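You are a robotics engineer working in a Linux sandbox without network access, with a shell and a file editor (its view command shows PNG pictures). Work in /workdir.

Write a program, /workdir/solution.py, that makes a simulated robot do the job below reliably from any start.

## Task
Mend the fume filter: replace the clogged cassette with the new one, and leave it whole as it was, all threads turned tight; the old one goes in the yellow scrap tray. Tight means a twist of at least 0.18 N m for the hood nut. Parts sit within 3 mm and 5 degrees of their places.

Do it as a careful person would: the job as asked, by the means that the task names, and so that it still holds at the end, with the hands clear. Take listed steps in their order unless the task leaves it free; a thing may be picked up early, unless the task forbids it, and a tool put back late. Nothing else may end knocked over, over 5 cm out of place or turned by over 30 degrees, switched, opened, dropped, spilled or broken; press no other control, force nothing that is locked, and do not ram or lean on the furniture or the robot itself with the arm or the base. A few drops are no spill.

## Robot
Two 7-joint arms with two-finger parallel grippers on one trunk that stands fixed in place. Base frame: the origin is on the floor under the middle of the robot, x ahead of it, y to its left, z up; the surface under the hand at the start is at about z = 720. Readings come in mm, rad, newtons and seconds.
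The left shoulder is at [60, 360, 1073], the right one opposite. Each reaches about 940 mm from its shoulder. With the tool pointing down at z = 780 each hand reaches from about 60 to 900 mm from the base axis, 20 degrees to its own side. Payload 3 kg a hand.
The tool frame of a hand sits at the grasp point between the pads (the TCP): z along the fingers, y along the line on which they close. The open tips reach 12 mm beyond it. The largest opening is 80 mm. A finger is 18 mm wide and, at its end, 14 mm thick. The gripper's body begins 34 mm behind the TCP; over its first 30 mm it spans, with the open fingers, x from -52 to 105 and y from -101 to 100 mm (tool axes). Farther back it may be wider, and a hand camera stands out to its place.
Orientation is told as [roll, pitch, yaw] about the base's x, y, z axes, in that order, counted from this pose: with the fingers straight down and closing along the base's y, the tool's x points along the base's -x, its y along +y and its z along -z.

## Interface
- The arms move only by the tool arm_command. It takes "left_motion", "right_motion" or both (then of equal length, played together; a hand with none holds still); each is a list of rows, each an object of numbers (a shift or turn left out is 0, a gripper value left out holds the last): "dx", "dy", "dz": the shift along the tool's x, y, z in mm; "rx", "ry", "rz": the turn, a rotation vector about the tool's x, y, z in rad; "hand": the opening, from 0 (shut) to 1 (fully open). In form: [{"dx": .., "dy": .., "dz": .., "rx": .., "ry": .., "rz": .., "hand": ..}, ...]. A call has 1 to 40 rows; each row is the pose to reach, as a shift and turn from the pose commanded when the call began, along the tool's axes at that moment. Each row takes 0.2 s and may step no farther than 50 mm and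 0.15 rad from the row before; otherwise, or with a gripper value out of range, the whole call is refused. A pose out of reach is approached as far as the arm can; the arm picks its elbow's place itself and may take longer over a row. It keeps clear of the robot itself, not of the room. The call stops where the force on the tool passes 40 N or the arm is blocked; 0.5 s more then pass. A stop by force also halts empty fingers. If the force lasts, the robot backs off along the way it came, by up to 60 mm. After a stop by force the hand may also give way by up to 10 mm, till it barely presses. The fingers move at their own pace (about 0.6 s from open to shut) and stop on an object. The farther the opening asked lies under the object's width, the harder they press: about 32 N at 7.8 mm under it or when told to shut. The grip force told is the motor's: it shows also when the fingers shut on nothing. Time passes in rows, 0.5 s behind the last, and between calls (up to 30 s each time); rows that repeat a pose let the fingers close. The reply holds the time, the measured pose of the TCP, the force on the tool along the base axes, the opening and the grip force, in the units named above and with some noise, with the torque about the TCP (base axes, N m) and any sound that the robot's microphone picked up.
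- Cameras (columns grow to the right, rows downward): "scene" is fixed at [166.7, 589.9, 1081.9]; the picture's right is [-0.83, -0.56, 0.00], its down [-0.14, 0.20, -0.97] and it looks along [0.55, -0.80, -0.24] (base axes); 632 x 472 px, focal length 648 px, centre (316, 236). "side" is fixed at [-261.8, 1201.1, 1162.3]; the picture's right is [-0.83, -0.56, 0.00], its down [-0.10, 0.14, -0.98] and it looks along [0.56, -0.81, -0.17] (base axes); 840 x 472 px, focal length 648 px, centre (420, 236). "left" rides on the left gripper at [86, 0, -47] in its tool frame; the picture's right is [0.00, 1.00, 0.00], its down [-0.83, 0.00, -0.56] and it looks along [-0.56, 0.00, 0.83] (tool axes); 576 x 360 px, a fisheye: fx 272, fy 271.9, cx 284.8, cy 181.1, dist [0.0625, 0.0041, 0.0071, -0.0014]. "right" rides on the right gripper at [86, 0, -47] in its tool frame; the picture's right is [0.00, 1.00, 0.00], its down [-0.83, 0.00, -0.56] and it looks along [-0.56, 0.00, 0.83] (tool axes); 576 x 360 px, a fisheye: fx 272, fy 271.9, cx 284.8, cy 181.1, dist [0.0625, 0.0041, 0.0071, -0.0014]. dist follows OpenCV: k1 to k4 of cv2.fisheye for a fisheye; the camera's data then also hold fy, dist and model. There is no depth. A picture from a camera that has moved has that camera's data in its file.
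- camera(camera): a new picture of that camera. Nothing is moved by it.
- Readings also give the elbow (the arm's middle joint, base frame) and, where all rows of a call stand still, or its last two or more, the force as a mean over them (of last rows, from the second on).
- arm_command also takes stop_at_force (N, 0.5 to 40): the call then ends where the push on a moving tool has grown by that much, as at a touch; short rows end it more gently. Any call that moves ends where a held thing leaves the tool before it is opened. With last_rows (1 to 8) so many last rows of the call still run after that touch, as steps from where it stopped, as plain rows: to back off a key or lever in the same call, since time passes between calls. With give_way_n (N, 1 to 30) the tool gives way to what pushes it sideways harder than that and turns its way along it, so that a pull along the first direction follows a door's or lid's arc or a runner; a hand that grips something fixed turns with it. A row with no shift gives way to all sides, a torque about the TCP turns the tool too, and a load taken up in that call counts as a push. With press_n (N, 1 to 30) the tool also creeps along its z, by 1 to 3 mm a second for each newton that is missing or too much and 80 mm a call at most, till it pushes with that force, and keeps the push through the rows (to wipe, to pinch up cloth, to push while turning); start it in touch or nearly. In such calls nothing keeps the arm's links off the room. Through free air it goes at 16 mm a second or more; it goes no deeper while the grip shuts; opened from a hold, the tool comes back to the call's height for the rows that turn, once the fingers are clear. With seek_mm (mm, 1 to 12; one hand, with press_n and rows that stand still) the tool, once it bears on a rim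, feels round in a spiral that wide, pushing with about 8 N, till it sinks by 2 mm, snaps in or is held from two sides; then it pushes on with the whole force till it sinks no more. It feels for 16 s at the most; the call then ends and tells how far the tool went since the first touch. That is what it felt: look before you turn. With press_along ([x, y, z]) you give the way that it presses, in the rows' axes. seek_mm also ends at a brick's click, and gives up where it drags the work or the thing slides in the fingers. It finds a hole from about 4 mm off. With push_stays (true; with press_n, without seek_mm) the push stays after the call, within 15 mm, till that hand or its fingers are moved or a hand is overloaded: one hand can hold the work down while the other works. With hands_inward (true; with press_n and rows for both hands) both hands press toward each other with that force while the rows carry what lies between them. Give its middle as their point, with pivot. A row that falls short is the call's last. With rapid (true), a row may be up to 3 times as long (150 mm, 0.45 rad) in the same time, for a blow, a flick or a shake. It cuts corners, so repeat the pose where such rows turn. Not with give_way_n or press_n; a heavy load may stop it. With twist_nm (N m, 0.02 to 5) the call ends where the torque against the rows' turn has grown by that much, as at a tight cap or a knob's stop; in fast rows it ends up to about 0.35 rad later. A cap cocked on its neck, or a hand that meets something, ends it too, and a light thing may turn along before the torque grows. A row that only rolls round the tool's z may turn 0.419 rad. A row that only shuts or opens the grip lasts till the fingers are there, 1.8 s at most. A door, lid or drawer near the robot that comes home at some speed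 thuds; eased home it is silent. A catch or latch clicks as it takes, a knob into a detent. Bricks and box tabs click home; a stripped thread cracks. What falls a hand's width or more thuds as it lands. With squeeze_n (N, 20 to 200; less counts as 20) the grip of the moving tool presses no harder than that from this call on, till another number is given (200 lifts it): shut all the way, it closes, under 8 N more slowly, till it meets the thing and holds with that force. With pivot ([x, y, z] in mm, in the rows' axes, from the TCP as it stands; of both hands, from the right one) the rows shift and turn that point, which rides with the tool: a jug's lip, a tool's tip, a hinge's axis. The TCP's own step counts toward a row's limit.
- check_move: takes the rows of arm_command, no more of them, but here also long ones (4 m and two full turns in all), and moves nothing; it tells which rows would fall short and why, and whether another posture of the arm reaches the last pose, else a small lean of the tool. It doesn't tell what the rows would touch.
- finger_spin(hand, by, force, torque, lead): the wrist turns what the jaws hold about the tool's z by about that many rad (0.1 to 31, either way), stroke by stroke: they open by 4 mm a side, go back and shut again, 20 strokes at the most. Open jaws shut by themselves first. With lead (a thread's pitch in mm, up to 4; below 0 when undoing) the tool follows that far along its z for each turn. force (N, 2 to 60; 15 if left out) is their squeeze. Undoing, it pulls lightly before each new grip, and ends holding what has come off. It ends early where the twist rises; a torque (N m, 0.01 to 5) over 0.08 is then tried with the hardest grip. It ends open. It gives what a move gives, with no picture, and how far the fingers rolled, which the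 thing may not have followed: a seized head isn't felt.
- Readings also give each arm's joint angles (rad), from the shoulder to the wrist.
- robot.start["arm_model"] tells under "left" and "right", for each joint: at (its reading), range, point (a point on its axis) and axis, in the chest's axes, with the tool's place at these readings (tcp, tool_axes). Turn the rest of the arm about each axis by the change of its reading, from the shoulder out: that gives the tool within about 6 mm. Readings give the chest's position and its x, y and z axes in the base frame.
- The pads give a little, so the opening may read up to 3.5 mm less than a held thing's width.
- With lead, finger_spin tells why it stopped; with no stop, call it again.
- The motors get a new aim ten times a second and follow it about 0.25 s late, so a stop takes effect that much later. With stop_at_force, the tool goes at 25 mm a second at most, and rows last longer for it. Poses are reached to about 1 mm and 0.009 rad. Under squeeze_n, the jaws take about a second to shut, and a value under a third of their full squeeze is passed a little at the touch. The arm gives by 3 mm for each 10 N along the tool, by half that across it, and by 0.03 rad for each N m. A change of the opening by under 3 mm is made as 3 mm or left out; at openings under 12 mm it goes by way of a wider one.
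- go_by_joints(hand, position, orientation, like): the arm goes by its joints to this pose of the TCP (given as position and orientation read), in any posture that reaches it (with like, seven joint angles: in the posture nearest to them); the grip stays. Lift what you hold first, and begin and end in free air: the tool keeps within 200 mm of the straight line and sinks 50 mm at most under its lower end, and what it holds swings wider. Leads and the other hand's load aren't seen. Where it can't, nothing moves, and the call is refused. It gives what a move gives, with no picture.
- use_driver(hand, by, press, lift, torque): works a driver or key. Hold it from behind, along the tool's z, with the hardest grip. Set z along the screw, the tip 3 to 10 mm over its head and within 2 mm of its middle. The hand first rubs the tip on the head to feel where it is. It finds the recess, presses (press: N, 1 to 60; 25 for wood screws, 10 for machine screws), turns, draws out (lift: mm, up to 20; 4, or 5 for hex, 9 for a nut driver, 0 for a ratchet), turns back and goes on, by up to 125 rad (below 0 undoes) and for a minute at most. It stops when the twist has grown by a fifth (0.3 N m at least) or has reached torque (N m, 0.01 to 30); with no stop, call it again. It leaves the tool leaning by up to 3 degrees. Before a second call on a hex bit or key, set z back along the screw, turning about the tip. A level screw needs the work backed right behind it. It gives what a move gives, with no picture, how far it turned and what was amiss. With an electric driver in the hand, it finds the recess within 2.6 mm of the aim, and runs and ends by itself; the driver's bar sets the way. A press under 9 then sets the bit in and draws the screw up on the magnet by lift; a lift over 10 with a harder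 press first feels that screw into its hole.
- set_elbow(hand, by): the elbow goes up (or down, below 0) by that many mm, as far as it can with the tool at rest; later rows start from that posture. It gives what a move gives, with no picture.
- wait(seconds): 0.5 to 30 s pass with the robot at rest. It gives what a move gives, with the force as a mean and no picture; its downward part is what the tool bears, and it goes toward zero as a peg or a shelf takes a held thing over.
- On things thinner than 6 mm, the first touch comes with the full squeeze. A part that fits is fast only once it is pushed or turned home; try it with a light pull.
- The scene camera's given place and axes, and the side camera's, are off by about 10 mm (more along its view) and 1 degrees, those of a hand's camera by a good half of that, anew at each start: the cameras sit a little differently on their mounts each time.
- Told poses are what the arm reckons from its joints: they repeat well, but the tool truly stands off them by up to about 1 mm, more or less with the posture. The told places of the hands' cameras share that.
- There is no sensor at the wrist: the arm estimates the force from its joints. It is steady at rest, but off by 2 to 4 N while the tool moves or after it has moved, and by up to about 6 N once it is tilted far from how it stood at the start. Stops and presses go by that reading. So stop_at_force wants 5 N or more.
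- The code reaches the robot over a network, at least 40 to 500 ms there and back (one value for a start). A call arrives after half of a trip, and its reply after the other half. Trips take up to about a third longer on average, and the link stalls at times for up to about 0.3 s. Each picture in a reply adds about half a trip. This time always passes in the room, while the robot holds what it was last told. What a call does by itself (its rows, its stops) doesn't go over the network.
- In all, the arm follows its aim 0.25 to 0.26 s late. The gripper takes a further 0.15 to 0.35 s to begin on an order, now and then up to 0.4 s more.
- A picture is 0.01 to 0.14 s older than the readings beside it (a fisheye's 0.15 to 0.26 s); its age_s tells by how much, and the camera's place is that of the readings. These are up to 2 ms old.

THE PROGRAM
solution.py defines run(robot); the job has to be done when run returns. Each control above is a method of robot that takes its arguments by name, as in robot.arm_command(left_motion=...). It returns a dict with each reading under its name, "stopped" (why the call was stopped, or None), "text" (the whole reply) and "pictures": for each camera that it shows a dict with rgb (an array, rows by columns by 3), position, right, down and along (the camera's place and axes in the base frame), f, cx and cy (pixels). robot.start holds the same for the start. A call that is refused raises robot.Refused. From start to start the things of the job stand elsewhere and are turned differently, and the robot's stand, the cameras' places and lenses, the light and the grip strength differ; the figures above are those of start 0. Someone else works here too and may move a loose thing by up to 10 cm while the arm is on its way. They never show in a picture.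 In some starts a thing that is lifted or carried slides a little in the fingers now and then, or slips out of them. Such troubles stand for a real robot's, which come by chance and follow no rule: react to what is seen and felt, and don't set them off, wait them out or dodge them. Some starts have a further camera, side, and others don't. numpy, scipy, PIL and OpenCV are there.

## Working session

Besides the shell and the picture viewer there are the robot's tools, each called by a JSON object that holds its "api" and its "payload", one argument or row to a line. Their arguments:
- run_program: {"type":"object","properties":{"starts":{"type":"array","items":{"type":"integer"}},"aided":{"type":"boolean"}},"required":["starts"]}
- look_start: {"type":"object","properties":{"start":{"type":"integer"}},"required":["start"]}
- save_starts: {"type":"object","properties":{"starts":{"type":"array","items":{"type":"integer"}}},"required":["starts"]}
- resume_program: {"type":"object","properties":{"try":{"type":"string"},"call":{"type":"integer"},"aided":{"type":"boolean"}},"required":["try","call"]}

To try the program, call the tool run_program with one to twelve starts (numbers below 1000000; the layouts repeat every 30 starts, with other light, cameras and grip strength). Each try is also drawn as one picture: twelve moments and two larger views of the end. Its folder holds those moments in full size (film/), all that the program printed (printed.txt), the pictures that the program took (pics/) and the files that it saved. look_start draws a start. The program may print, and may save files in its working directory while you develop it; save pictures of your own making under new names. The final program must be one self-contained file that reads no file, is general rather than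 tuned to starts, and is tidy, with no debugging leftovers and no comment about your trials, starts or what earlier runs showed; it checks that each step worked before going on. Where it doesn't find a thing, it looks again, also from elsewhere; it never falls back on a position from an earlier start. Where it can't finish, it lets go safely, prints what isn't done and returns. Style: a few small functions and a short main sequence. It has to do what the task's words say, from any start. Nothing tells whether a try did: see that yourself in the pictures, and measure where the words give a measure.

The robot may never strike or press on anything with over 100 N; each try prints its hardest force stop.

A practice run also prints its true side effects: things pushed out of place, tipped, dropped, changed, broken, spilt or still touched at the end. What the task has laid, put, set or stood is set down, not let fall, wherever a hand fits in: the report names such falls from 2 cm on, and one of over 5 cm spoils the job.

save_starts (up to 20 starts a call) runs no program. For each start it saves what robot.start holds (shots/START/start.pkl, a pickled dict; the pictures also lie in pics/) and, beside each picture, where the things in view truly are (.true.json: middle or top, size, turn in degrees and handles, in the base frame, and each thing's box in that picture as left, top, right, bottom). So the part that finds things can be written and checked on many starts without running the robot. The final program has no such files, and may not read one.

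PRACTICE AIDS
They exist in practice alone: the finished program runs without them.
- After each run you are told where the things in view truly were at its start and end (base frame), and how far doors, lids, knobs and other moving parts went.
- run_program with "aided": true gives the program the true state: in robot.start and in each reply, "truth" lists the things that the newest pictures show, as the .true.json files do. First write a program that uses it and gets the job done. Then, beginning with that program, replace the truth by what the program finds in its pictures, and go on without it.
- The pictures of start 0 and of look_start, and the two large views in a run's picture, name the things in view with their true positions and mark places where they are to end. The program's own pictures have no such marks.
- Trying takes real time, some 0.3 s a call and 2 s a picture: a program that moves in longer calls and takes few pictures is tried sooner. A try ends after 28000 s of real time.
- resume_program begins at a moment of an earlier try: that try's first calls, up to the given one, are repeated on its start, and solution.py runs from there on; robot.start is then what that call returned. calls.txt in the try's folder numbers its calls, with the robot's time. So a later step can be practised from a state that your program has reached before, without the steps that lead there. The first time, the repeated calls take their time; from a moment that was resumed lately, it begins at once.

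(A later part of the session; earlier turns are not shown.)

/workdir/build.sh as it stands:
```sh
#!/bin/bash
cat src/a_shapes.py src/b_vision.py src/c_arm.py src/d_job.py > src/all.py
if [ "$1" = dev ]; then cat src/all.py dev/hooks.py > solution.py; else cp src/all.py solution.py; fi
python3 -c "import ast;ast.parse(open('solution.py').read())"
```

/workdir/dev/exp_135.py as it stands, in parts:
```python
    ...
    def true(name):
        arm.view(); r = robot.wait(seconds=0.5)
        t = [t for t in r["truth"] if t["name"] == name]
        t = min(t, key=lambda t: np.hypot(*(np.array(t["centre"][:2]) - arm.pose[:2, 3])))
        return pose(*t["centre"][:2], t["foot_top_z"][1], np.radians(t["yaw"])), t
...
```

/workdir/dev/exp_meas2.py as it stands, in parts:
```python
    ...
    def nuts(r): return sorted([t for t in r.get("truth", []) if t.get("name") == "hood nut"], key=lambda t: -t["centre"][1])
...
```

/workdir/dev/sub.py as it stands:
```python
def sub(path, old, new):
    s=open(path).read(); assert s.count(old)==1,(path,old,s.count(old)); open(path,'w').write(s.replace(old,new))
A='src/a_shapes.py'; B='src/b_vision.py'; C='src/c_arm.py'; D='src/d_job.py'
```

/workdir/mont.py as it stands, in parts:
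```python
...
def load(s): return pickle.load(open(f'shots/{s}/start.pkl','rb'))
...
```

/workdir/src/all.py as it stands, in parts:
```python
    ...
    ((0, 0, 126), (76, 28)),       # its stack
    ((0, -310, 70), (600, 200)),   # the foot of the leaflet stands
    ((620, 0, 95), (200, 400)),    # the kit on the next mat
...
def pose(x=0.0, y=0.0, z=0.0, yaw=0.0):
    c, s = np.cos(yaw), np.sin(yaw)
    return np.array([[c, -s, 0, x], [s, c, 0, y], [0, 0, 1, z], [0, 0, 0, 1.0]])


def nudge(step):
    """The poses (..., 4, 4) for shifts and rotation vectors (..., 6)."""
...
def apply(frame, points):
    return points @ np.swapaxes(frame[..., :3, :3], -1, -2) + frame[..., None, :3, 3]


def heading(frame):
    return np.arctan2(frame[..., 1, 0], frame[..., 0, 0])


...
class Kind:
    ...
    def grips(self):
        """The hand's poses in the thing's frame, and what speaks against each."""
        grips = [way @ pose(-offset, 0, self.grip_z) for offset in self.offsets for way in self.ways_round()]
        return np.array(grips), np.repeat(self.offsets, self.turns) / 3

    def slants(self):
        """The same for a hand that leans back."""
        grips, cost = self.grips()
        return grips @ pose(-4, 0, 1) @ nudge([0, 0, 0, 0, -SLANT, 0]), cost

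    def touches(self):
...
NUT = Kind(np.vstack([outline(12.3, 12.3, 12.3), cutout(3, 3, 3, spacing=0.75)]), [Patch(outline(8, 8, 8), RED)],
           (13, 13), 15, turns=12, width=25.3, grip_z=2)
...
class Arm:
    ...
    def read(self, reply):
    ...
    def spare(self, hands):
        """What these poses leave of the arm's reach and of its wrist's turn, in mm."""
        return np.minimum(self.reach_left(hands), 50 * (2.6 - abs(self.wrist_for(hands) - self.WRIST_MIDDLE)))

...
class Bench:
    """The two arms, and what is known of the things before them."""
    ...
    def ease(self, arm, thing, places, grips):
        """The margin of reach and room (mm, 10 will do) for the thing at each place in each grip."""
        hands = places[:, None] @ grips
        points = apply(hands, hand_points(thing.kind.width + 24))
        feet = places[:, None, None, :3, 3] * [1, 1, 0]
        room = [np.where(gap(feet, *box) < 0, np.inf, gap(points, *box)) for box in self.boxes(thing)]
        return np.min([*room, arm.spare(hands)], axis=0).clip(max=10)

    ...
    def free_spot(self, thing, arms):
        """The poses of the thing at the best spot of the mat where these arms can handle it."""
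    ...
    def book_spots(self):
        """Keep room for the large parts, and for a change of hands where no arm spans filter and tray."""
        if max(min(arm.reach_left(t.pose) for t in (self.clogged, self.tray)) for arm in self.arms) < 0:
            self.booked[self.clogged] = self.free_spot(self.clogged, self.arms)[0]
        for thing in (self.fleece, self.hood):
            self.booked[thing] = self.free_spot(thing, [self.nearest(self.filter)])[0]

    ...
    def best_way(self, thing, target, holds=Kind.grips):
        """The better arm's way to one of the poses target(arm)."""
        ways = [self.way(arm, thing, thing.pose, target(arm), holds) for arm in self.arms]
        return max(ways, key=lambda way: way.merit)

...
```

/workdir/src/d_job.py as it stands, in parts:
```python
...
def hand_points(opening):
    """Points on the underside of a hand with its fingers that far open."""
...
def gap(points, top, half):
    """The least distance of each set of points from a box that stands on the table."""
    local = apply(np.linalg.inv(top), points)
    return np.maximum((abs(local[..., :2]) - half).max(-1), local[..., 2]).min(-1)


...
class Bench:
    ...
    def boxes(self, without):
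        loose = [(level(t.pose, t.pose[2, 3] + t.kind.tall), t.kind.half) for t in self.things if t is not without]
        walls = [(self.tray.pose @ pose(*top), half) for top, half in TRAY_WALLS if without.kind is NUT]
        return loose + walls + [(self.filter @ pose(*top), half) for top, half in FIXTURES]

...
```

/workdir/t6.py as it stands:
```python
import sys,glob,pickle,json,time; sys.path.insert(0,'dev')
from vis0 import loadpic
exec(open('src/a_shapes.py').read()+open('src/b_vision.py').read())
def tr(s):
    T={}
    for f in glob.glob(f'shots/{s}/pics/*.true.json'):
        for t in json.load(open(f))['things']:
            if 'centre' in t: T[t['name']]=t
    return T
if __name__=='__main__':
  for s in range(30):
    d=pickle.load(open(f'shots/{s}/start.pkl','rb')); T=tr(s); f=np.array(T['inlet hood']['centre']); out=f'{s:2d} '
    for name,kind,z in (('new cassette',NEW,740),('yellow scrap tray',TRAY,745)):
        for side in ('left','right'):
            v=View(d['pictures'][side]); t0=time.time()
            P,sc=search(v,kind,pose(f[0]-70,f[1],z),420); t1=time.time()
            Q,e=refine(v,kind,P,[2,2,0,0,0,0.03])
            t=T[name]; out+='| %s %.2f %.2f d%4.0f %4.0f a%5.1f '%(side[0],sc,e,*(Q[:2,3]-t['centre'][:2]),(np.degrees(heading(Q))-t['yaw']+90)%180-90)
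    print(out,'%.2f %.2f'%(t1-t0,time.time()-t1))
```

```bash
cd /workdir; cat t40.py; ls runs/048_start231 runs/048_start231/pics | head -60; cat dev/exp_slant.py
```

```text
# map of nut places round the filter: upright ease / slant ease / drag
import pickle,time,types,sys
from t6 import tr
exec(open('src/all.py').read())
def sim(s):
    d=pickle.load(open(f'shots/{s}/start.pkl','rb')); T=tr(s); b=Bench(types.SimpleNamespace(start=d))
    b.filter=pose(*T['inlet hood']['centre'][:2],720,np.pi/2)
    for a in b.arms: a.filter=b.filter
    for t in b.things[:5]: t.pose=b.filter@t.seat
    b.new.pose=b.filter@b.new.seat; b.tray.pose=pose(*T['yellow scrap tray']['centre'][:2],745,np.radians(T['yellow scrap tray']['yaw']))
    b.clogged.pose=b.tray.pose@pose(z=-1)
    t=b.nuts[0]
    print(s, np.round(b.filter[:2,3]))
    for y in range(-90,111,10):
        row=''
        for x in range(200,-201,-10):
            t.pose=b.filter@pose(x,y,15)
            if b.clearance(t,t.pose[None])[0]<0: row+='#'; continue
            if not b.hemmed_in(t): row+='.'; continue
            e=max(b.ease(a,t,t.pose[None],NUT.slants()[0]).max() for a in b.arms)
            if e>=1: row+='s'; continue
            w=b.way_out(t)
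            row+= 'X' if not w else 'd' if w.ease>=0 else 'x'
        print('%4d'%y,row)
for s in map(int,sys.argv[1:]): sim(s)
runs/048_start231:
calls.txt
film
film.png
log.txt
pics
printed.txt
solution.py

runs/048_start231/pics:
000_left.json
000_left.png
000_right.json
000_right.png
000_scene.json
000_scene.png
000_side.json
000_side.png
002_right.json
002_right.png
007_right.json
007_right.png
011_right.json
011_right.png
014_right.json
014_right.png
018_right.json
018_right.png
022_right.json
022_right.png
026_right.json
026_right.png
028_right.json
028_right.png
034_left.json
034_left.png
037_left.json
037_left.png
041_left.json
041_left.png
044_left.json
044_left.png
048_left.json
048_left.png
052_left.json
052_left.png
054_left.json
054_left.png
059_left.json
059_left.png
084_left.json
084_left.png
088_left.json
088_left.png
090_left.json
090_left.png
092_left.json
092_left.png
095_left.json
095_left.png

def _run(robot):
    bench = Bench(robot)
    L, R = bench.arms
    L.mount = np.r_[2.11, .51, -4.85, np.radians([-.62, -.26, -.07])]; L.filter = pose(724.1, -30.0, TABLE, np.radians(90.2))
    R.mount = np.r_[4.36, .72, .55, np.radians([-.30, .29, -.11])]; R.filter = pose(723.9, -28.4, TABLE, np.radians(89.9))
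    bench.filter = R.filter; bench.working = L
    for t in bench.things[:6]: t.pose = bench.filter @ t.seat
    bench.tray.pose = pose(699, -264.4, 745, np.radians(91.6)); bench.clogged.pose = bench.tray.pose @ pose(z=-1)
    bench.nuts[0].pose = pose(654.3, -58.5, 735, np.radians(149.9))
    L.rise()
    steps = [(refit, bench.nuts[0])]
    for s in steps: persist(bench, *s)
    clear_away(bench)
```

View /workdir/runs/048_start231/film.png

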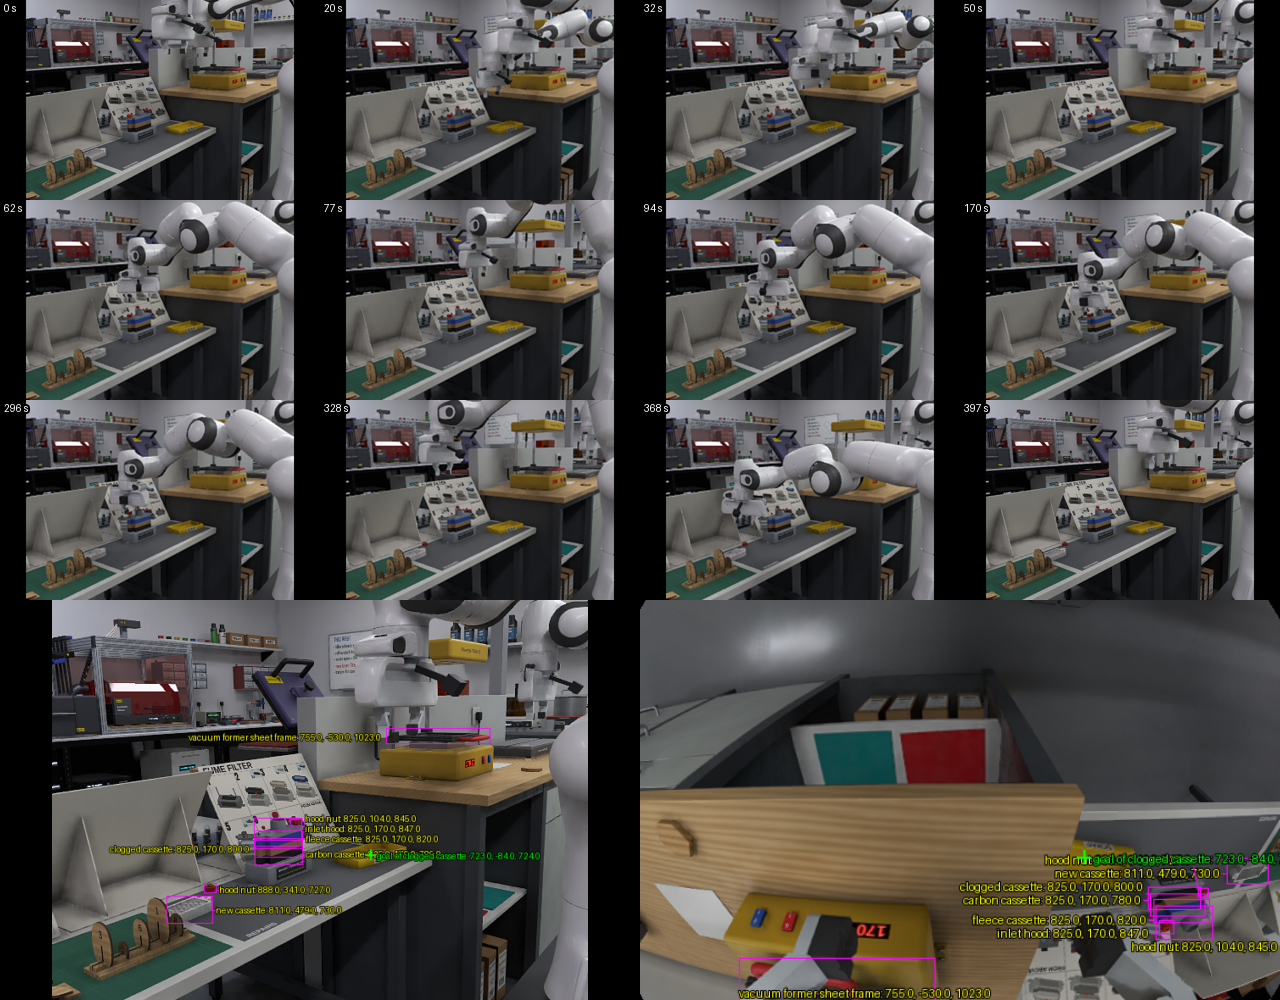

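```bash
cd /workdir; cat > t41.py <<'E'
import pickle,time,types,sys
exec(open('src/all.py').read())
d=pickle.load(open('shots/0/start.pkl','rb')); b=Bench(types.SimpleNamespace(start=d))
b.filter=pose(824.1,171.7,720,np.radians(90.4))
for a in b.arms: a.filter=b.filter
for t in b.things[:5]: t.pose=b.filter@t.seat
b.new.pose=pose(808.5,480.1,740,np.radians(93.6)); b.tray.pose=pose(726.6,-80.9,745,np.radians(78.5))
b.book_spots()
for t,p in b.booked.items(): print(t.name,np.round(p[:3,3]),np.degrees(heading(p)))
t=b.nuts[0]; t.pose=pose(885,343,735,np.radians(60.1))
L=b.arms[0]
print('upright',np.round(b.ease(L,t,t.pose[None],NUT.grips()[0])))
print('slant',np.round(b.ease(L,t,t.pose[None],NUT.slants()[0])))
print('spare',np.round(L.spare(t.pose@NUT.slants()[0])))
print('yaw',np.round(np.degrees(heading(t.pose@NUT.slants()[0]))))
w=b.best_way(t,lambda arm:b.free_spot(t,[arm]),Kind.slants); print(w.arm.side,w.ease,np.round(w.goal[:3,3]),np.degrees(heading(t.pose@w.grip)))
E
python3 t41.py
```

```text
clogged cassette [669. 141. 740.] 90.40000000000002
fleece cassette [728. 311. 740.] 90.40000000000002
inlet hood [677. 401. 728.] -119.60000000000002
upright [[-28. -28. -28. -28. -28. -28. -28. -28. -28. -28. -28. -28.]]
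slant [[ -20.  -37.  -75. -101. -110. -100.  -72.  -35.  -20.   -9.  -15.   -6.]]
spare [   4.  -37.  -75. -101. -110. -100.  -72.  -33.    7.   38.   48.   36.]
yaw [  60.   90.  120.  150. -180. -150. -120.  -90.  -60.  -30.    0.   30.]
left -6.330424552705267 [808. 322. 735.] 30.099999999999973
```

```bash
cd /workdir; cat >> t41.py <<'E'
for s in (0.15,0.2,0.25,0.3,0.38):
    SLANT=s
    g=NUT.slants()[0]
    print(s, np.round(b.ease(L,t,t.pose[None],g))[0], np.round(L.spare(t.pose@g)))
    pts=apply(t.pose@g[11],hand_points(49.3))
    print('   ',[int(gap(pts,*box)) for box in b.boxes(t)])
E
python3 t41.py; python3 t40.py 21 2>&1 | head -30
```

```text
clogged cassette [669. 141. 740.] 90.40000000000002
fleece cassette [728. 311. 740.] 90.40000000000002
inlet hood [677. 401. 728.] -119.60000000000002
upright [[-28. -28. -28. -28. -28. -28. -28. -28. -28. -28. -28. -28.]]
slant [[ -20.  -37.  -75. -101. -110. -100.  -72.  -35.  -20.   -9.  -15.   -6.]]
spare [   4.  -37.  -75. -101. -110. -100.  -72.  -33.    7.   38.   48.   36.]
yaw [  60.   90.  120.  150. -180. -150. -120.  -90.  -60.  -30.    0.   30.]
left -6.330424552705267 [808. 322. 735.] 30.099999999999973
0.15 [-18. -30. -47. -59. -63. -58. -46. -29. -18. -13.  -6. -13.] [-13. -30. -47. -59. -63. -58. -46. -29. -11.   1.   6.   1.]
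    [113, 21, 21, 21, 19, 245, 245, 429, 245, 245, 25, 9, 21, -12, 147, 450]
0.2 [-20. -31. -53. -68. -73. -67. -51. -29. -19. -11.  -6. -11.] [ -9. -31. -53. -68. -73. -67. -51. -29.  -7.  10.  15.   9.]
    [112, 21, 21, 21, 19, 244, 244, 428, 244, 244, 20, 8, 21, -11, 148, 449]
0.25 [-20. -32. -59. -77. -84. -76. -57. -30. -19. -10.  -8. -10.] [ -5. -32. -59. -77. -84. -76. -57. -30.  -3.  18.  25.  17.]
    [111, 20, 20, 20, 19, 243, 243, 427, 243, 243, 15, 7, 20, -9, 149, 448]
0.3 [-20. -34. -65. -87. -94. -85. -63. -31. -20.  -8. -11.  -8.] [ -1. -34. -65. -87. -94. -85. -63. -31.   1.  26.  34.  24.]
    [111, 20, 20, 20, 19, 243, 243, 427, 243, 243, 15, 7, 20, -8, 150, 448]
0.38 [ -20.  -37.  -75. -101. -110. -100.  -72.  -35.  -20.   -9.  -15.   -6.] [   4.  -37.  -75. -101. -110. -100.  -72.  -33.    7.   38.   48.   36.]
    [110, 19, 19, 19, 15, 241, 241, 425, 241, 241, 8, 6, 19, -6, 152, 447]
21 [825. 170.]
 -90 ssxxxxxxxxxxxxxxxxxxxxxxxxxxxxxxxxxxxxxxx
 -80 ssxxxxxxxxxxxxxxxxxxxxxxxxxxxxxxxxxxxxxxx
 -70 ssxxxxxxxxxxxxxxxxxxxxxxxxxxxxxxxxxxxxxxx
 -60 ssxxxxxxxxxxxxxxxxxxxxxxxxxxxxxxxxxxxxxxx
 -50 ssxxxxxxxxx###################xxxxxxxxxxx
 -40 sssxxxxxxxx###################xxxxxxxxxxx
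 -30 sssxxxxxxxx###################xxxxxxxxxxx
 -20 ..sdxxxx#########################xxxxxxxx
 -10 ..ssssss#########################xxxxxxxx
   0 .......s#########################xxxxxxxx
  10 .......s#########################xxxxxxxx
  20 .......s#########################xxxxxxxx
  30 .......sssx###################xxxxxx#####
  40 .......sssx###################xxxddx#####
  50 ........sss###################xxd..x#####
  60 ........sssssssssssssssssssssssxd..######
  70 ..........sssssssssssssssssssss....######
  80 ...........sssssssssssssssssss.....######
  90 ..................................s######
 100 ..................................s######
 110 ..................................#######
```

```bash
cd /workdir; python3 - <<'E'
import json,glob
f=sorted(glob.glob('shots/21/pics/*.true.json'))
print(f)
for t in json.load(open(f[2])) if isinstance(json.load(open(f[2])),list) else json.load(open(f[2]))['things']:
    print({k:v for k,v in t.items() if k!='box'})
E
cat t21.py; python3 t21.py runs/048_start231
```

```text
['shots/21/pics/000_left.true.json', 'shots/21/pics/000_right.true.json', 'shots/21/pics/000_scene.true.json', 'shots/21/pics/000_side.true.json']
{'name': 'carbon cassette', 'centre': [825.0, 170.0, 780.0], 'size': [151.0, 56.0, 20.0], 'yaw': -90.0, 'tilt': 0, 'foot_top_z': [770.0, 790.0]}
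{'name': 'new cassette', 'centre': [811.0, 479.0, 730.0], 'size': [151.0, 56.0, 20.0], 'yaw': -87.0, 'tilt': 0, 'foot_top_z': [720.0, 740.0]}
{'name': 'fleece cassette', 'centre': [825.0, 170.0, 820.0], 'size': [151.0, 56.0, 20.0], 'yaw': -90.0, 'tilt': 0, 'foot_top_z': [810.0, 830.0]}
{'name': 'inlet hood', 'centre': [825.0, 170.0, 847.0], 'size': [151.0, 56.0, 34.0], 'yaw': -90.0, 'tilt': 0, 'foot_top_z': [830.0, 864.0]}
{'name': 'hood nut', 'centre': [825.0, 236.0, 845.0], 'size': [26.0, 26.0, 15.0], 'yaw': -90.0, 'tilt': 0, 'foot_top_z': [838.0, 853.0]}
{'name': 'hood nut', 'centre': [825.0, 104.0, 845.0], 'size': [26.0, 26.0, 15.0], 'yaw': -90.0, 'tilt': 0, 'foot_top_z': [838.0, 853.0]}
{'name': 'clogged cassette', 'centre': [825.0, 170.0, 800.0], 'size': [151.0, 56.0, 20.0], 'yaw': -90.0, 'tilt': 0, 'foot_top_z': [790.0, 810.0]}
{'name': 'yellow scrap tray', 'top': [723.0, -83.0, 724.0], 'size': [180.0, 90.0], 'yaw': -102.0}
{'name': 'yellow scrap tray', 'centre': [723.0, -83.0, 732.0], 'size': [190.0, 100.0, 25.0], 'yaw': -102.0, 'tilt': 0, 'foot_top_z': [720.0, 745.0]}
{'name': 'vacuum former sheet frame', 'centre': [755.0, -530.0, 1023.0], 'handles': [[600.0, -530.0, 1022.0]], 'moves': 'slides', 'axis': [0.0, 0.0, -1.0], 'now': 190.0, 'shut_open': [0.0, 190.0]}
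{'name': 'leaflet', 'centre': [1009.0, 5.0, 853.0], 'size': [420.0, 193.0, 265.0], 'yaw': -90.0, 'tilt': 0, 'foot_top_z': [720.0, 985.0]}
exec(open('t14.py').read().split("def holds")[0])
run=sys.argv[1]; sel=[int(a) for a in sys.argv[2:]]
cams=[int(l.split()[0]) for l in open(run+'/calls.txt') if 'camera' in l]
fs=sorted(f for f in glob.glob(run+'/pics/*.png') if '/000_' not in f)
ims=[]
for c,f in list(zip(cams,fs)):
    p=loadpic(f); H=hand_of(p)
    if not sel: print(c,os.path.basename(f),np.round(H[:3,3],1),np.round(np.degrees(heading(H))))
    if c in sel:
        im=cv2.resize(p['rgb'][:,60:516],None,fx=1.6,fy=1.6,interpolation=cv2.INTER_CUBIC); cv2.putText(im,str(c),(5,20),0,0.7,(255,255,0),2); ims.append(im)
if sel:
    while len(ims)%2: ims.append(ims[0]*0)
    cv2.imwrite('/tmp/a.png',np.vstack([np.hstack(ims[i:i+2]) for i in range(0,len(ims),2)])[...,::-1])
2 002_right.png [ 630.5  -89.6 1124.8] -0.0
6 007_right.png [676.9  89.9 969.8] -45.0
9 011_right.png [685.   87.7 945.5] -0.0
12 014_right.png [690.3  76.3 965.1] 45.0
15 018_right.png [688.3  78.6 980.9] 90.0
18 022_right.png [695.1  74.6 980.8] 150.0
21 026_right.png [ 636.1  115.6 1070.1] 0.0
23 028_right.png [ 636.1  115.6 1070.1] 0.0
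27 034_left.png [808.8 156.6 919.5] 45.0
30 037_left.png [802.6 172.2 900.1] 0.0
33 041_left.png [809.7 186.4 920.4] -45.0
36 044_left.png [807.1 175.1 934.8] -90.0
39 048_left.png [816.2 181.  935. ] -150.0
42 052_left.png [ 703.6  172.6 1040.4] -0.0
44 054_left.png [ 703.6  172.6 1040.5] -0.0
48 059_left.png [823.  238.6 909.7] -60.0
68 084_left.png [807.2 321.6 900.1] -90.0
72 088_left.png [875.1 340.7 900.1] -63.0
74 090_left.png [875.1 340.7 900.1] -63.0
76 092_left.png [875.1 340.7 900.1] -63.0
79 095_left.png [ 692.3  391.9 1069.7] -0.0
81 098_left.png [ 692.3  391.8 1069.7] -0.0
85 102_left.png [873.8 346.1 910.4] -56.0
90 108_left.png [878.6 343.9 899.2] -59.0
95 113_left.png [881.6 342.8 900.4] -60.0
100 119_left.png [883.4 342.9 899.8] -60.0
105 124_left.png [882.7 343.1 900.4] -60.0
```

```bash
cd /workdir; python3 t21.py runs/048_start231 68 72 79 85; ls runs/048_start231/film
```

```text
00_0s.png
01_20s.png
02_32s.png
03_50s.png
04_62s.png
05_77s.png
06_94s.png
07_170s.png
08_296s.png
09_328s.png
10_368s.png
11_397s.png
```

View /tmp/a.png

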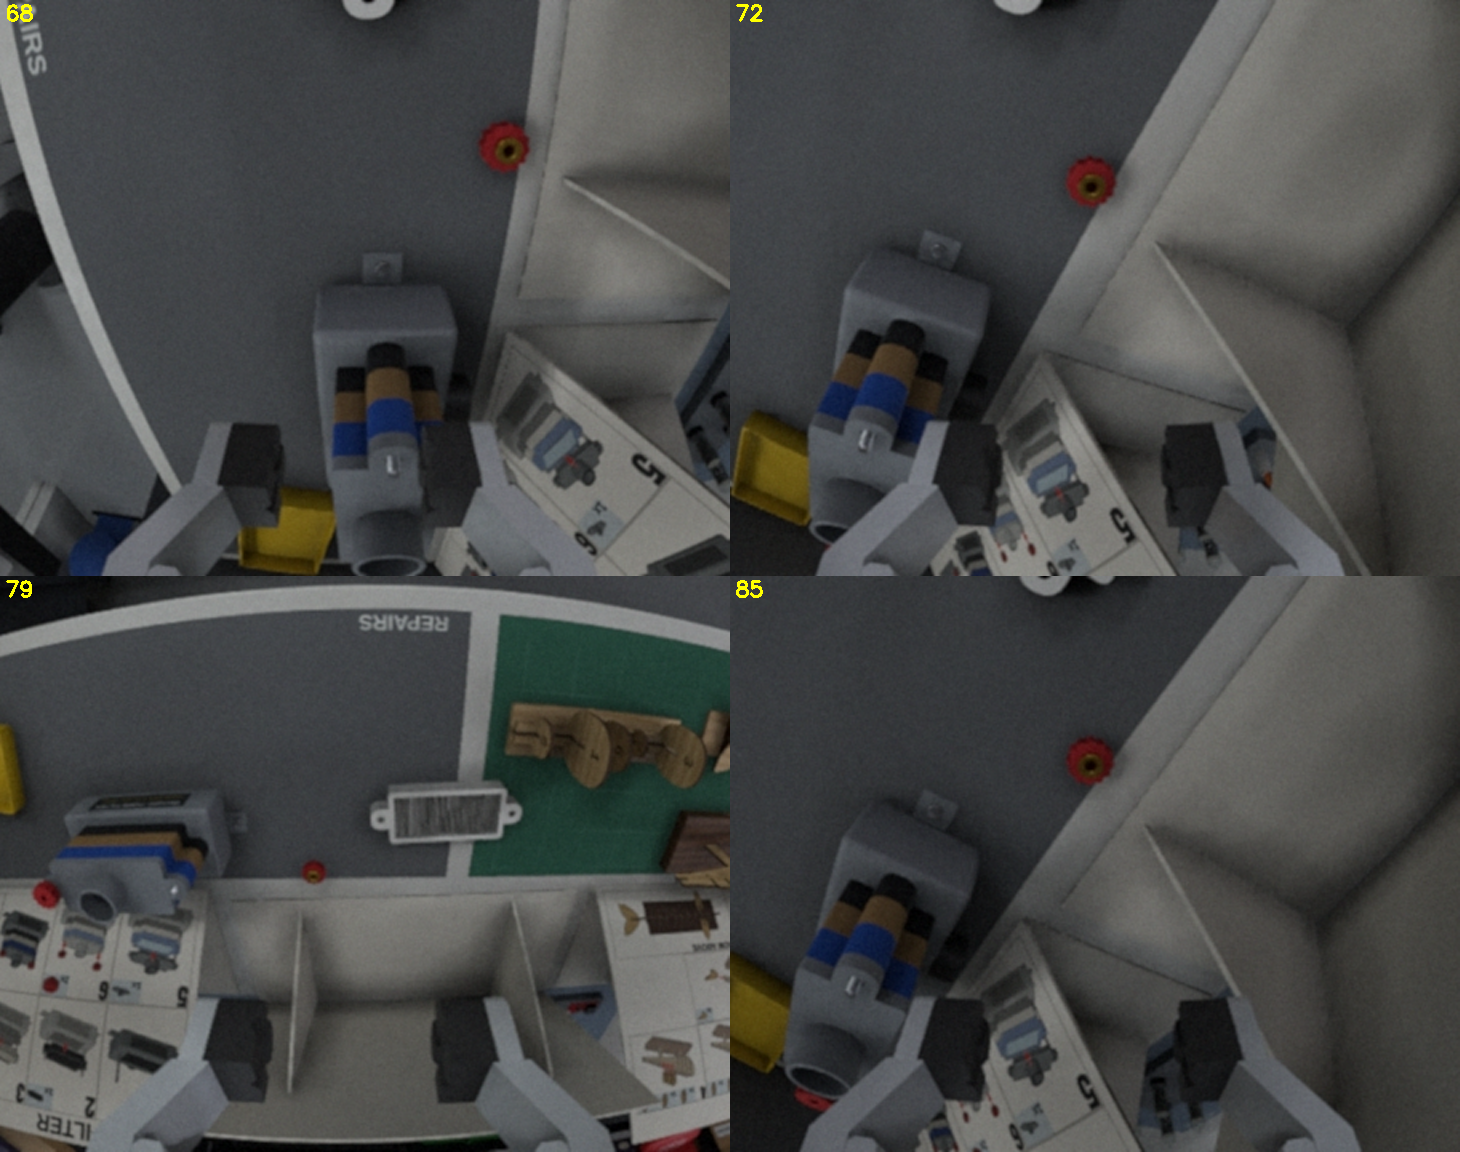

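```bash
cd /workdir; grep -l "nut slipped" runs/*/printed.txt | while read f; do echo "$f: $(grep -c 'nut slipped' $f)"; done; echo; grep -h "slipped" runs/0[2-4]*/printed.txt | sort | uniq -c; ls runs | wc -l
```

```text
runs/013_start3/printed.txt: 1
runs/018_start44/printed.txt: 5
runs/018_start52/printed.txt: 2
runs/018_start58/printed.txt: 4
runs/028_start128/printed.txt: 3
runs/029_start128/printed.txt: 1
runs/029_start150/printed.txt: 1
runs/029_start154/printed.txt: 2
runs/029_start157/printed.txt: 1
runs/029_start160/printed.txt: 4
runs/029_start163/printed.txt: 2
runs/042_start204/printed.txt: 1
runs/048_start231/printed.txt: 1

      6 Trying again: the clogged cassette slipped out of the fingers.
      8 Trying again: the fleece cassette slipped out of the fingers.
     16 Trying again: the hood nut slipped out of the fingers.
      7 Trying again: the inlet hood slipped out of the fingers.
      5 Trying again: the new cassette slipped out of the fingers.
145
```

```bash
cd /workdir; for r in 018_start44 018_start52 018_start58 028_start128 029_start128 029_start150 029_start154 029_start157 029_start160 029_start163 042_start204; do echo "== $r"; grep -n -A9 "nut slipped" runs/$r/log.txt | grep -E "slipped|locate hood nut|taken" | cut -c1-170; done 2>&1 | head -100
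```

```text
== 018_start44
18: 299.2 #59 !! Mishap the hood nut slipped out of the fingers in take
23- 302.4 #63   locate hood nut [675.8 233.9 861.0][0.0 0.0 -89.3] est-true [0.8 -2.1 2.5] dyaw 0.7 tilt 0
26- 313.0 #68   locate hood nut [674.0 237.3 861.0][0.0 0.0 -89.3] est-true [-1.0 1.3 2.5] dyaw 0.7 tilt 0
47: 875.3 #103 !! Mishap the hood nut slipped out of the fingers in take
50- 877.8 #106   locate hood nut [674.7 101.9 861.0][0.0 0.0 -110.1] est-true [-0.3 -2.1 2.5] dyaw -0.1 tilt 0
53- 888.0 #111   locate hood nut [674.5 105.7 861.0][0.0 0.0 -110.1] est-true [-0.5 1.7 2.5] dyaw -0.1 tilt 0
62:1159.9 #121 !! Mishap the hood nut slipped out of the fingers in move
66-1162.4 #124   locate hood nut [583.8 181.6 735.0][0.0 0.0 -30.3] est-true [-0.2 0.6 0.5] dyaw -32.3 tilt 0
70-1171.2 #128   locate hood nut [583.5 180.9 735.0][0.0 0.0 -30.3] est-true [-0.5 -0.1 0.5] dyaw -32.3 tilt 0
210:1635.8 #397 !! Mishap the hood nut slipped out of the fingers in take
212-1640.1 #401   locate hood nut [580.8 411.8 735.0][0.0 0.0 -60.2] est-true [-0.2 0.8 0.5] dyaw -31.2 tilt 0
214-1647.9 #405   locate hood nut [580.5 411.4 735.0][0.0 0.0 -60.2] est-true [-0.5 0.4 0.5] dyaw -31.2 tilt 0
216-1658.6 #410   taken F[-0.6 1.3 2.1] M[-0.12 0.08 -0.20] w 25.2 est-true [-0.7 -0.1 -0.6] dyaw -31.2 tilt 0
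228:1700.8 #433 !! Mishap the hood nut slipped out of the fingers in take
230-1705.0 #437   locate hood nut [660.7 320.1 735.0][0.0 0.0 -120.6] est-true [-0.3 0.1 0.5] dyaw 15.4 tilt 0
232-1712.9 #441   locate hood nut [660.5 319.8 735.0][0.0 0.0 -120.6] est-true [-0.5 -0.2 0.5] dyaw 15.4 tilt 0
234-1723.0 #446   taken F[-0.7 0.1 -0.1] M[0.04 0.02 -0.14] w 25.5 est-true [-0.3 0.8 -0.5] dyaw 15.4 tilt 0
== 018_start52
17: 286.0 #58 !! Mishap the hood nut slipped out of the fingers in take
20- 288.8 #61   locate hood nut [726.4 184.7 861.0][0.0 0.0 -99.2] est-true [1.4 -1.3 2.5] dyaw -1.2 tilt 0
23- 299.9 #66   locate hood nut [725.5 187.6 861.0][0.0 0.0 -99.2] est-true [0.5 1.6 2.5] dyaw -1.2 tilt 0
44: 732.3 #99 !! Mishap the hood nut slipped out of the fingers in take
47- 735.3 #102   locate hood nut [725.9 52.4 861.0][0.0 0.0 -119.5] est-true [0.9 -1.6 2.5] dyaw 0.5 tilt 0
50- 744.6 #106   locate hood nut [725.2 55.3 861.0][0.0 0.0 -119.5] est-true [0.2 1.3 2.5] dyaw 0.5 tilt 0
== 018_start58
19: 301.9 #61 !! Mishap the hood nut slipped out of the fingers in take
22- 305.1 #64   locate hood nut [774.6 84.9 861.0][0.0 0.0 -117.9] est-true [-0.4 -1.1 2.5] dyaw 0.1 tilt 0
25- 315.1 #68   locate hood nut [773.5 88.1 861.0][0.0 0.0 -117.9] est-true [-1.5 2.1 2.5] dyaw 0.1 tilt 0
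45: 847.8 #103 !! Mishap the hood nut slipped out of the fingers in take
48- 850.9 #106   locate hood nut [777.8 -42.3 861.0][0.0 0.0 -108.7] est-true [2.8 3.7 2.5] dyaw 0.3 tilt 0
51- 860.9 #110   locate hood nut [776.1 -46.2 861.0][0.0 0.0 -108.7] est-true [1.1 -0.2 2.5] dyaw 0.3 tilt 0
192:1629.6 #370 !! Mishap the hood nut slipped out of the fingers in take
196-1634.7 #374   locate hood nut [669.9 11.0 735.0][0.0 0.0 179.5] est-true [0.9 2.0 0.5] dyaw -12.5 tilt 0
200-1644.1 #378   locate hood nut [669.6 10.6 735.0][0.0 0.0 179.5] est-true [0.6 1.6 0.5] dyaw -12.5 tilt 0
214:1709.5 #407 !! Mishap the hood nut slipped out of the fingers in take
216-1714.7 #411   locate hood nut [750.2 173.1 735.0][0.0 0.0 -150.3] est-true [-0.8 1.1 0.5] dyaw 36.7 tilt 0
218-1725.7 #416   locate hood nut [750.4 172.8 735.0][0.0 0.0 -150.3] est-true [-0.6 0.8 0.5] dyaw 36.7 tilt 0
220-1737.8 #421   taken F[0.7 -0.4 -2.4] M[0.01 0.14 -0.17] w 25.1 est-true [-0.4 0.1 0.1] dyaw 35.8 tilt 0
== 028_start128
21: 306.1 #62 !! Mishap the hood nut slipped out of the fingers in move
23- 308.7 #65   locate hood nut [718.6 202.4 735.0][0.0 0.0 83.3] est-true [1.6 0.4 0.5] dyaw -8.7 tilt 0
25- 319.6 #70   locate hood nut [718.0 202.8 735.0][0.0 0.0 83.3] est-true [1.0 0.8 0.5] dyaw -8.7 tilt 0
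27- 330.2 #75   taken F[-1.0 0.7 -1.7] M[-0.25 -0.15 0.00] w 25.5 est-true [0.5 0.9 -0.4] dyaw -8.7 tilt 0
30: 332.7 #76 !! Mishap the hood nut slipped out of the fingers in move
34- 335.4 #79   locate hood nut [694.8 111.8 735.0][0.0 0.0 142.4] est-true [0.8 0.8 0.5] dyaw 25.4 tilt 0
35- 337.2 #81   locate hood nut [694.8 111.8 735.0][0.0 0.0 142.4] est-true [0.8 0.8 0.5] dyaw 25.4 tilt 0
39- 351.7 #90   locate hood nut [694.6 111.9 735.0][0.0 0.0 142.4] est-true [0.6 0.9 0.5] dyaw 25.4 tilt 0
67: 620.2 #136 !! Mishap the hood nut slipped out of the fingers in move
71- 627.0 #142   locate hood nut [1010.6 -139.0 735.0][0.0 0.0 30.0] est-true [370.6 32.0 -3.5] dyaw -20.0 tilt 0
76- 633.2 #146   locate hood nut [1002.1 -130.6 735.0][0.0 0.0 30.0] est-true [362.1 40.4 -3.5] dyaw -20.0 tilt 0
== 029_start128
39: 538.1 #94 !! Mishap the hood nut slipped out of the fingers in hold_over
41- 540.7 #97   locate hood nut [644.7 -214.3 739.0][0.0 0.0 -99.0] est-true [-0.3 -1.3 0.5] dyaw 0.0 tilt 0
43- 557.9 #103   locate hood nut [645.8 -213.1 739.0][0.0 0.0 -99.0] est-true [0.8 -0.1 0.5] dyaw 0.0 tilt 0
45- 568.4 #108   taken F[0.2 0.8 -0.5] M[-0.17 -0.05 0.05] w 24.8 est-true [0.4 -0.8 0.9] dyaw -0.3 tilt 0
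== 029_start150
39: 518.7 #94 !! Mishap the hood nut slipped out of the fingers in hold_over
41- 521.2 #97   locate hood nut [719.9 -267.9 739.0][0.0 0.0 -99.0] est-true [-0.1 -0.9 0.5] dyaw -0.0 tilt 0
43- 538.2 #103   locate hood nut [721.1 -266.0 739.0][0.0 0.0 -99.0] est-true [1.1 1.0 0.5] dyaw -0.0 tilt 0
45- 548.7 #108   taken F[0.0 -0.1 0.8] M[-0.08 -0.08 -0.02] w 25.0 est-true [0.9 0.2 -0.5] dyaw -0.1 tilt 0
== 029_start154
21: 310.5 #65 !! Mishap the hood nut slipped out of the fingers in hold_over
23- 313.0 #68   locate hood nut [673.7 158.1 735.0][0.0 0.0 175.4] est-true [-0.3 -0.9 0.5] dyaw 0.4 tilt 0
25- 324.4 #73   locate hood nut [673.7 157.9 735.0][0.0 0.0 175.4] est-true [-0.3 -1.1 0.5] dyaw 0.4 tilt 0
29- 333.0 #79   locate hood nut [678.3 151.1 735.0][0.0 0.0 175.4] est-true [-0.7 -0.9 0.5] dyaw 0.4 tilt 0
44: 557.0 #101 !! Mishap the hood nut slipped out of the fingers in hold_over
46- 559.5 #104   locate hood nut [613.4 -169.3 739.0][0.0 0.0 -98.3] est-true [-0.6 1.7 0.5] dyaw 0.7 tilt 0
48- 573.2 #109   locate hood nut [613.1 -171.0 739.0][0.0 0.0 -98.3] est-true [-0.9 -0.0 0.5] dyaw 0.7 tilt 0
50- 583.7 #114   taken F[-0.6 0.5 -0.9] M[-0.04 -0.06 -0.01] w 25.0 est-true [-0.4 -0.4 -0.9] dyaw 0.7 tilt 0
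== 029_start157
25: 298.9 #66 !! Mishap the hood nut slipped out of the fingers in hold_over
33- 306.9 #72   locate hood nut [721.4 33.1 735.0][0.0 0.0 100.2] est-true [46.4 29.1 -117.5] dyaw 10.2 tilt 0
== 029_start160
23: 301.7 #68 !! Mishap the hood nut slipped out of the fingers in hold_over
28- 304.3 #71   locate hood nut [523.4 108.6 735.0][0.0 0.0 -144.9] no truth
45: 524.9 #93 !! Mishap the hood nut slipped out of the fingers in hold_over
47- 527.3 #96   locate hood nut [531.3 -197.9 739.0][0.0 0.0 -119.1] no truth
51- 544.1 #102   locate hood nut [531.1 -196.7 739.0][0.0 0.0 -119.1] no truth
53- 554.2 #107   taken F[0.9 -0.3 -1.3] M[0.09 -0.02 -0.09] w 24.8 no truth
188: 994.7 #363 !! Mishap the hood nut slipped out of the fingers in move
190- 998.6 #367   locate hood nut [564.4 165.3 735.0][0.0 0.0 -120.3] no truth
193-1007.6 #372   locate hood nut [564.4 165.9 735.0][0.0 0.0 -120.3] no truth
195-1017.9 #377   taken F[-2.1 0.6 -1.2] M[-0.14 -0.04 -0.06] w 25.4 no truth
199:1024.4 #381 !! Mishap the hood nut slipped out of the fingers in hold_over
== 029_start163
24: 297.8 #68 !! Mishap the hood nut slipped out of the fingers in hold_over
26- 300.6 #71   locate hood nut [729.2 113.2 735.0][0.0 0.0 -174.8] est-true [1.2 0.2 0.5] dyaw 0.2 tilt 0
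28- 314.1 #76   locate hood nut [729.1 112.9 735.0][0.0 0.0 -174.8] est-true [1.1 -0.1 0.5] dyaw 0.2 tilt 0
32- 325.3 #82   locate hood nut [728.5 172.7 735.0][0.0 0.0 -174.8] est-true [0.5 0.7 0.5] dyaw -0.8 tilt 0
47: 546.4 #105 !! Mishap the hood nut slipped out of the fingers in hold_over
49- 549.0 #108   locate hood nut [619.0 -177.0 739.0][0.0 0.0 -99.2] est-true [-0.0 -1.0 0.5] dyaw 0.8 tilt 0
51- 565.3 #114   locate hood nut [619.6 -175.2 739.0][0.0 0.0 -99.2] est-true [0.6 0.8 0.5] dyaw 0.8 tilt 0
53- 575.9 #119   taken F[-1.9 -0.5 -0.7] M[0.07 -0.15 -0.25] w 24.9 est-true [0.2 1.1 0.1] dyaw 0.8 tilt 0
== 042_start204
41: 573.2 #91 !! Mishap the hood nut slipped out of the fingers in move
```

```bash
cd /workdir; python3 - <<'E'
exec(open('dev/sub.py').read())
sub(A,'''        """The same for a hand that leans back."""
        grips, cost = self.grips()
        return grips @ pose(-4, 0, 1) @ nudge([0, 0, 0, 0, -SLANT, 0]), cost
''','''        """The same for a hand that leans back from a round thing."""
        lean = pose(-4, 0, self.grip_z + 1) @ nudge([0, 0, 0, 0, -SLANT, 0])
        return np.array([pose(yaw=i * np.pi / 18) @ lean for i in range(36)]), np.zeros(36)
''')
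sub(A,"((0, -310, 70), (600, 200)),   # the foot of the leaflet stands","((0, -322, 70), (600, 200)),   # the leaflet stands, at the height of a hand's body")
E
./build.sh dev; python3 t41.py | tail -12; python3 t40.py 21 0 2>&1 | head -50
```

```text
0.3 [-20. -20. -30. -34. -45. -55. -65. -74. -81. -87. -91. -93. -94. -93.
 -90. -85. -79. -71. -63. -53. -42. -31. -31. -20. -20.  -9.  -8.  -8.
   0.  -5. -11. -11.  -0.  -8.  -8. -15.] [ -1. -12. -23. -34. -45. -55. -65. -74. -81. -87. -91. -93. -94. -93.
 -90. -85. -79. -71. -63. -53. -42. -31. -20.  -9.   1.  11.  19.  26.
  30.  33.  34.  33.  29.  24.  17.   9.]
    [115, 0, 0, 0, 39, 250, 250, 434, 250, 250, 35, 11, 0, -50, 145, 452]
0.38 [ -20.  -20.  -30.  -37.  -50.  -63.  -75.  -85.  -94. -101. -106. -109.
 -110. -109. -105. -100.  -92.  -83.  -72.  -60.  -47.  -35.  -31.  -20.
  -20.   -9.   -9.   -9.   -0.   -5.  -15.  -14.   -2.   -6.   -6.  -15.] [   4.   -9.  -23.  -37.  -50.  -63.  -75.  -85.  -94. -101. -106. -109.
 -110. -109. -105. -100.  -92.  -83.  -72.  -60.  -47.  -33.  -19.   -6.
    7.   19.   29.   38.   44.   47.   48.   47.   42.   36.   27.   16.]
    [115, -1, -1, -1, 39, 250, 250, 434, 250, 250, 34, 13, -1, -55, 146, 452]
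21 [825. 170.]
 -90 ssxxxxxxxxxxxxxxxxxxxxxxxxxxxxxxxxxxxxxxx
 -80 sssxxxxxxxxxxxxxxxxxxxxxxxxxxxxxxxxxxxxxx
 -70 ssxxxxxxxxxxxxxxxxxxxxxxxxxxxxxxxxxxxxxxx
 -60 sssxxxxxxxxxxxxxxxxxxxxxxxxxxxxxxxxxxxxxx
 -50 ssssxxxxxxx###################xxxxxxxxxxx
 -40 ssssxxxxxxx###################xxxxxxxxxxx
 -30 ssssssxxxxx###################xxxxxxxxxxx
 -20 ..ssssss#########################xxxxxxss
 -10 .......s#########################xxxxxxsx
   0 .......s#########################xxxxxxxx
  10 .......s#########################xxxxxxxx
  20 .......s#########################xxxxxxxx
  30 .......sssx###################xxxxxx#####
  40 .......ssss###################xxxddx#####
  50 ........sss###################ssd..x#####
  60 ........sssssssssssssssssssssssxd..######
  70 ..........sssssssssssssssssssss....######
  80 ...........sssssssssssssssssss.....######
  90 ..................................s######
 100 ..................................s######
 110 ..................................#######
0 [725. -30.]
 -90 ssxxxxxxxxxxxxxxxxxxxxxxxxxxxxxxxxxxxxxxx
 -80 sssddddxxxxxxxxxxxxxxxxxxxxxxxddddddddddd
 -70 ssddddddxxxxxxxxxxxxxxxxxxxxxxddddddddddd
 -60 ..sxxxxxxxxxxxxxxxxxxxxxxxxxxxxxxxxxxxdd.
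 -50 ..ssxxxxxxx###################xxxxxxxxxd.
 -40 ..ssxxxxxxx###################xxxxxxxxxX.
 -30 ...sssxxxxx###################xXx########
 -20 ..ssssss#################################
 -10 .......s#################################
   0 .......s#################################
  10 .......s#################################
  20 .......s#################################
  30 .......sssx###################xxx########
  40 .......ssss###################xxx########
  50 ........sss###################xxx########
  60 ........sssssssssssssssssssssssxx########
  70 ..........sssssssssssssssssssssxx########
  80 ...........sssssssssssssssssss.dx########
  90 ................................s.#####..
 100 .........................................
 110 .........................................
```

```bash
cd /workdir; python3 - <<'E'
import cv2
im=cv2.imread('shots/21/pics/000_scene.png'); cv2.imwrite('/tmp/a.png',cv2.resize(im[130:430,0:400],None,fx=3,fy=3,interpolation=cv2.INTER_CUBIC))
E
cat shots/21/pics/000_scene.json
```

```text
{"position": [154.7, 866.1, 1089.1], "right": [-0.7847, -0.6199, 0.0], "down": [-0.1242, 0.1573, -0.9797], "along": [0.6073, -0.7688, -0.2004], "f": 648.4, "cx": 316.0, "cy": 236.0, "age_s": 0.057}
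```

View /tmp/a.png

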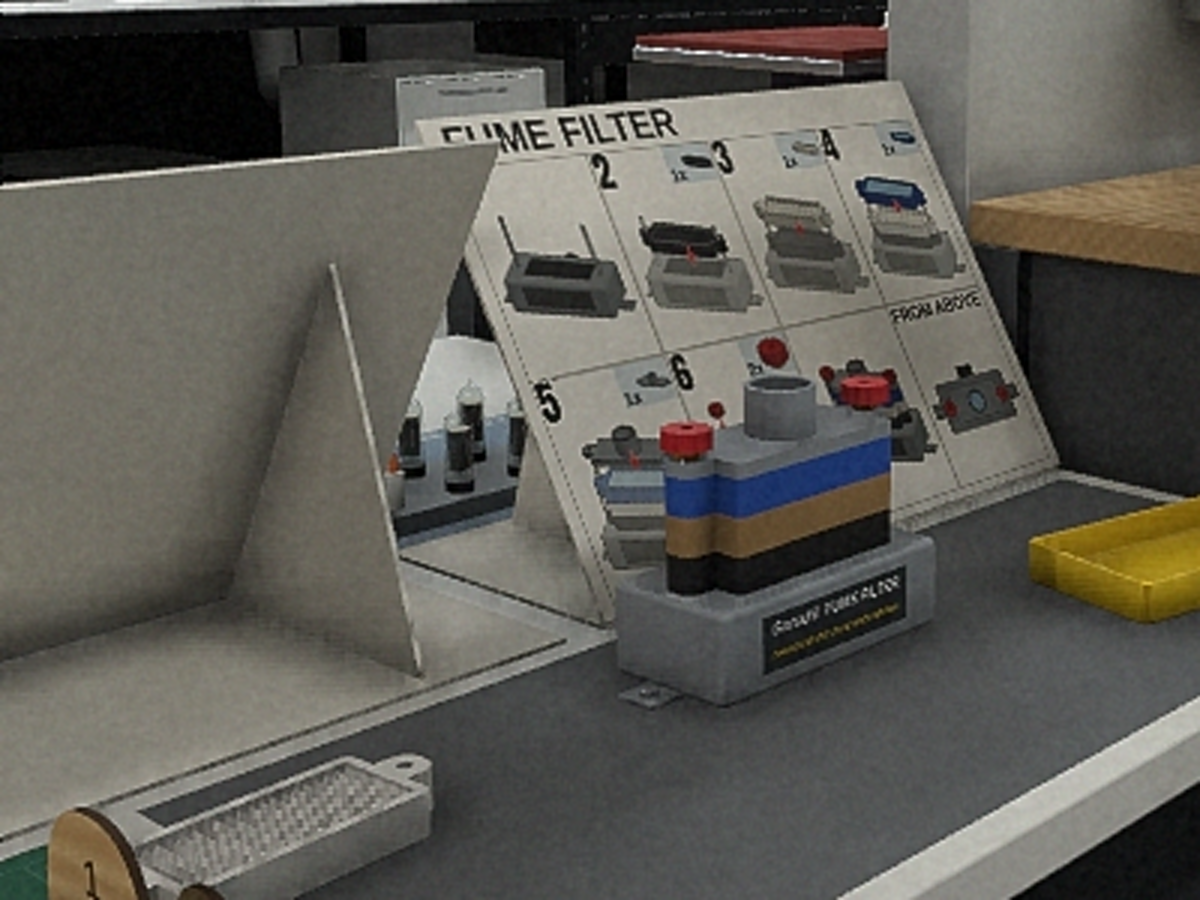

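```bash
cd /workdir; python3 - <<'E'
import json,numpy as np
c=json.load(open('shots/21/pics/000_scene.json'))
def ray(u,v):
    u,v=u/3,v/3+130
    return np.array(c['along'])+np.array(c['right'])*(u-316)/c['f']+np.array(c['down'])*(v-236)/c['f']
p=np.array(c['position'])
def at(u,v,k,val):
    r=ray(u,v); return np.round(p+r*(val-p[k])/r[k])
print('nut',at(686,428,2,853),at(865,382,2,853))
print('leaflet top', at(416,121,1,215), at(902,82,1,-205), 'foot', at(612,626,2,720), at(1058,468,2,720))
print('rev foot corner', at(566,641,2,720),'rib foot',at(418,675,2,722),at(232,597,2,722))
y=at(418,675,2,722)[1]; print('rib top',at(333,265,1,y))
y=at(566,641,2,720)[1]; print('board top',at(497,142,1,y))
E
```

```text
nut [806. 242. 853.] [801. 118. 853.]
leaflet top [1038.  215.  982.] [1043. -205.  976.] foot [905. 205. 720.] [ 895. -193.  720.]
rev foot corner [908. 235. 720.] rib foot [925. 315. 722.] [1100.  308.  722.]
rib top [975. 315. 923.]
board top [945. 235. 979.]
```

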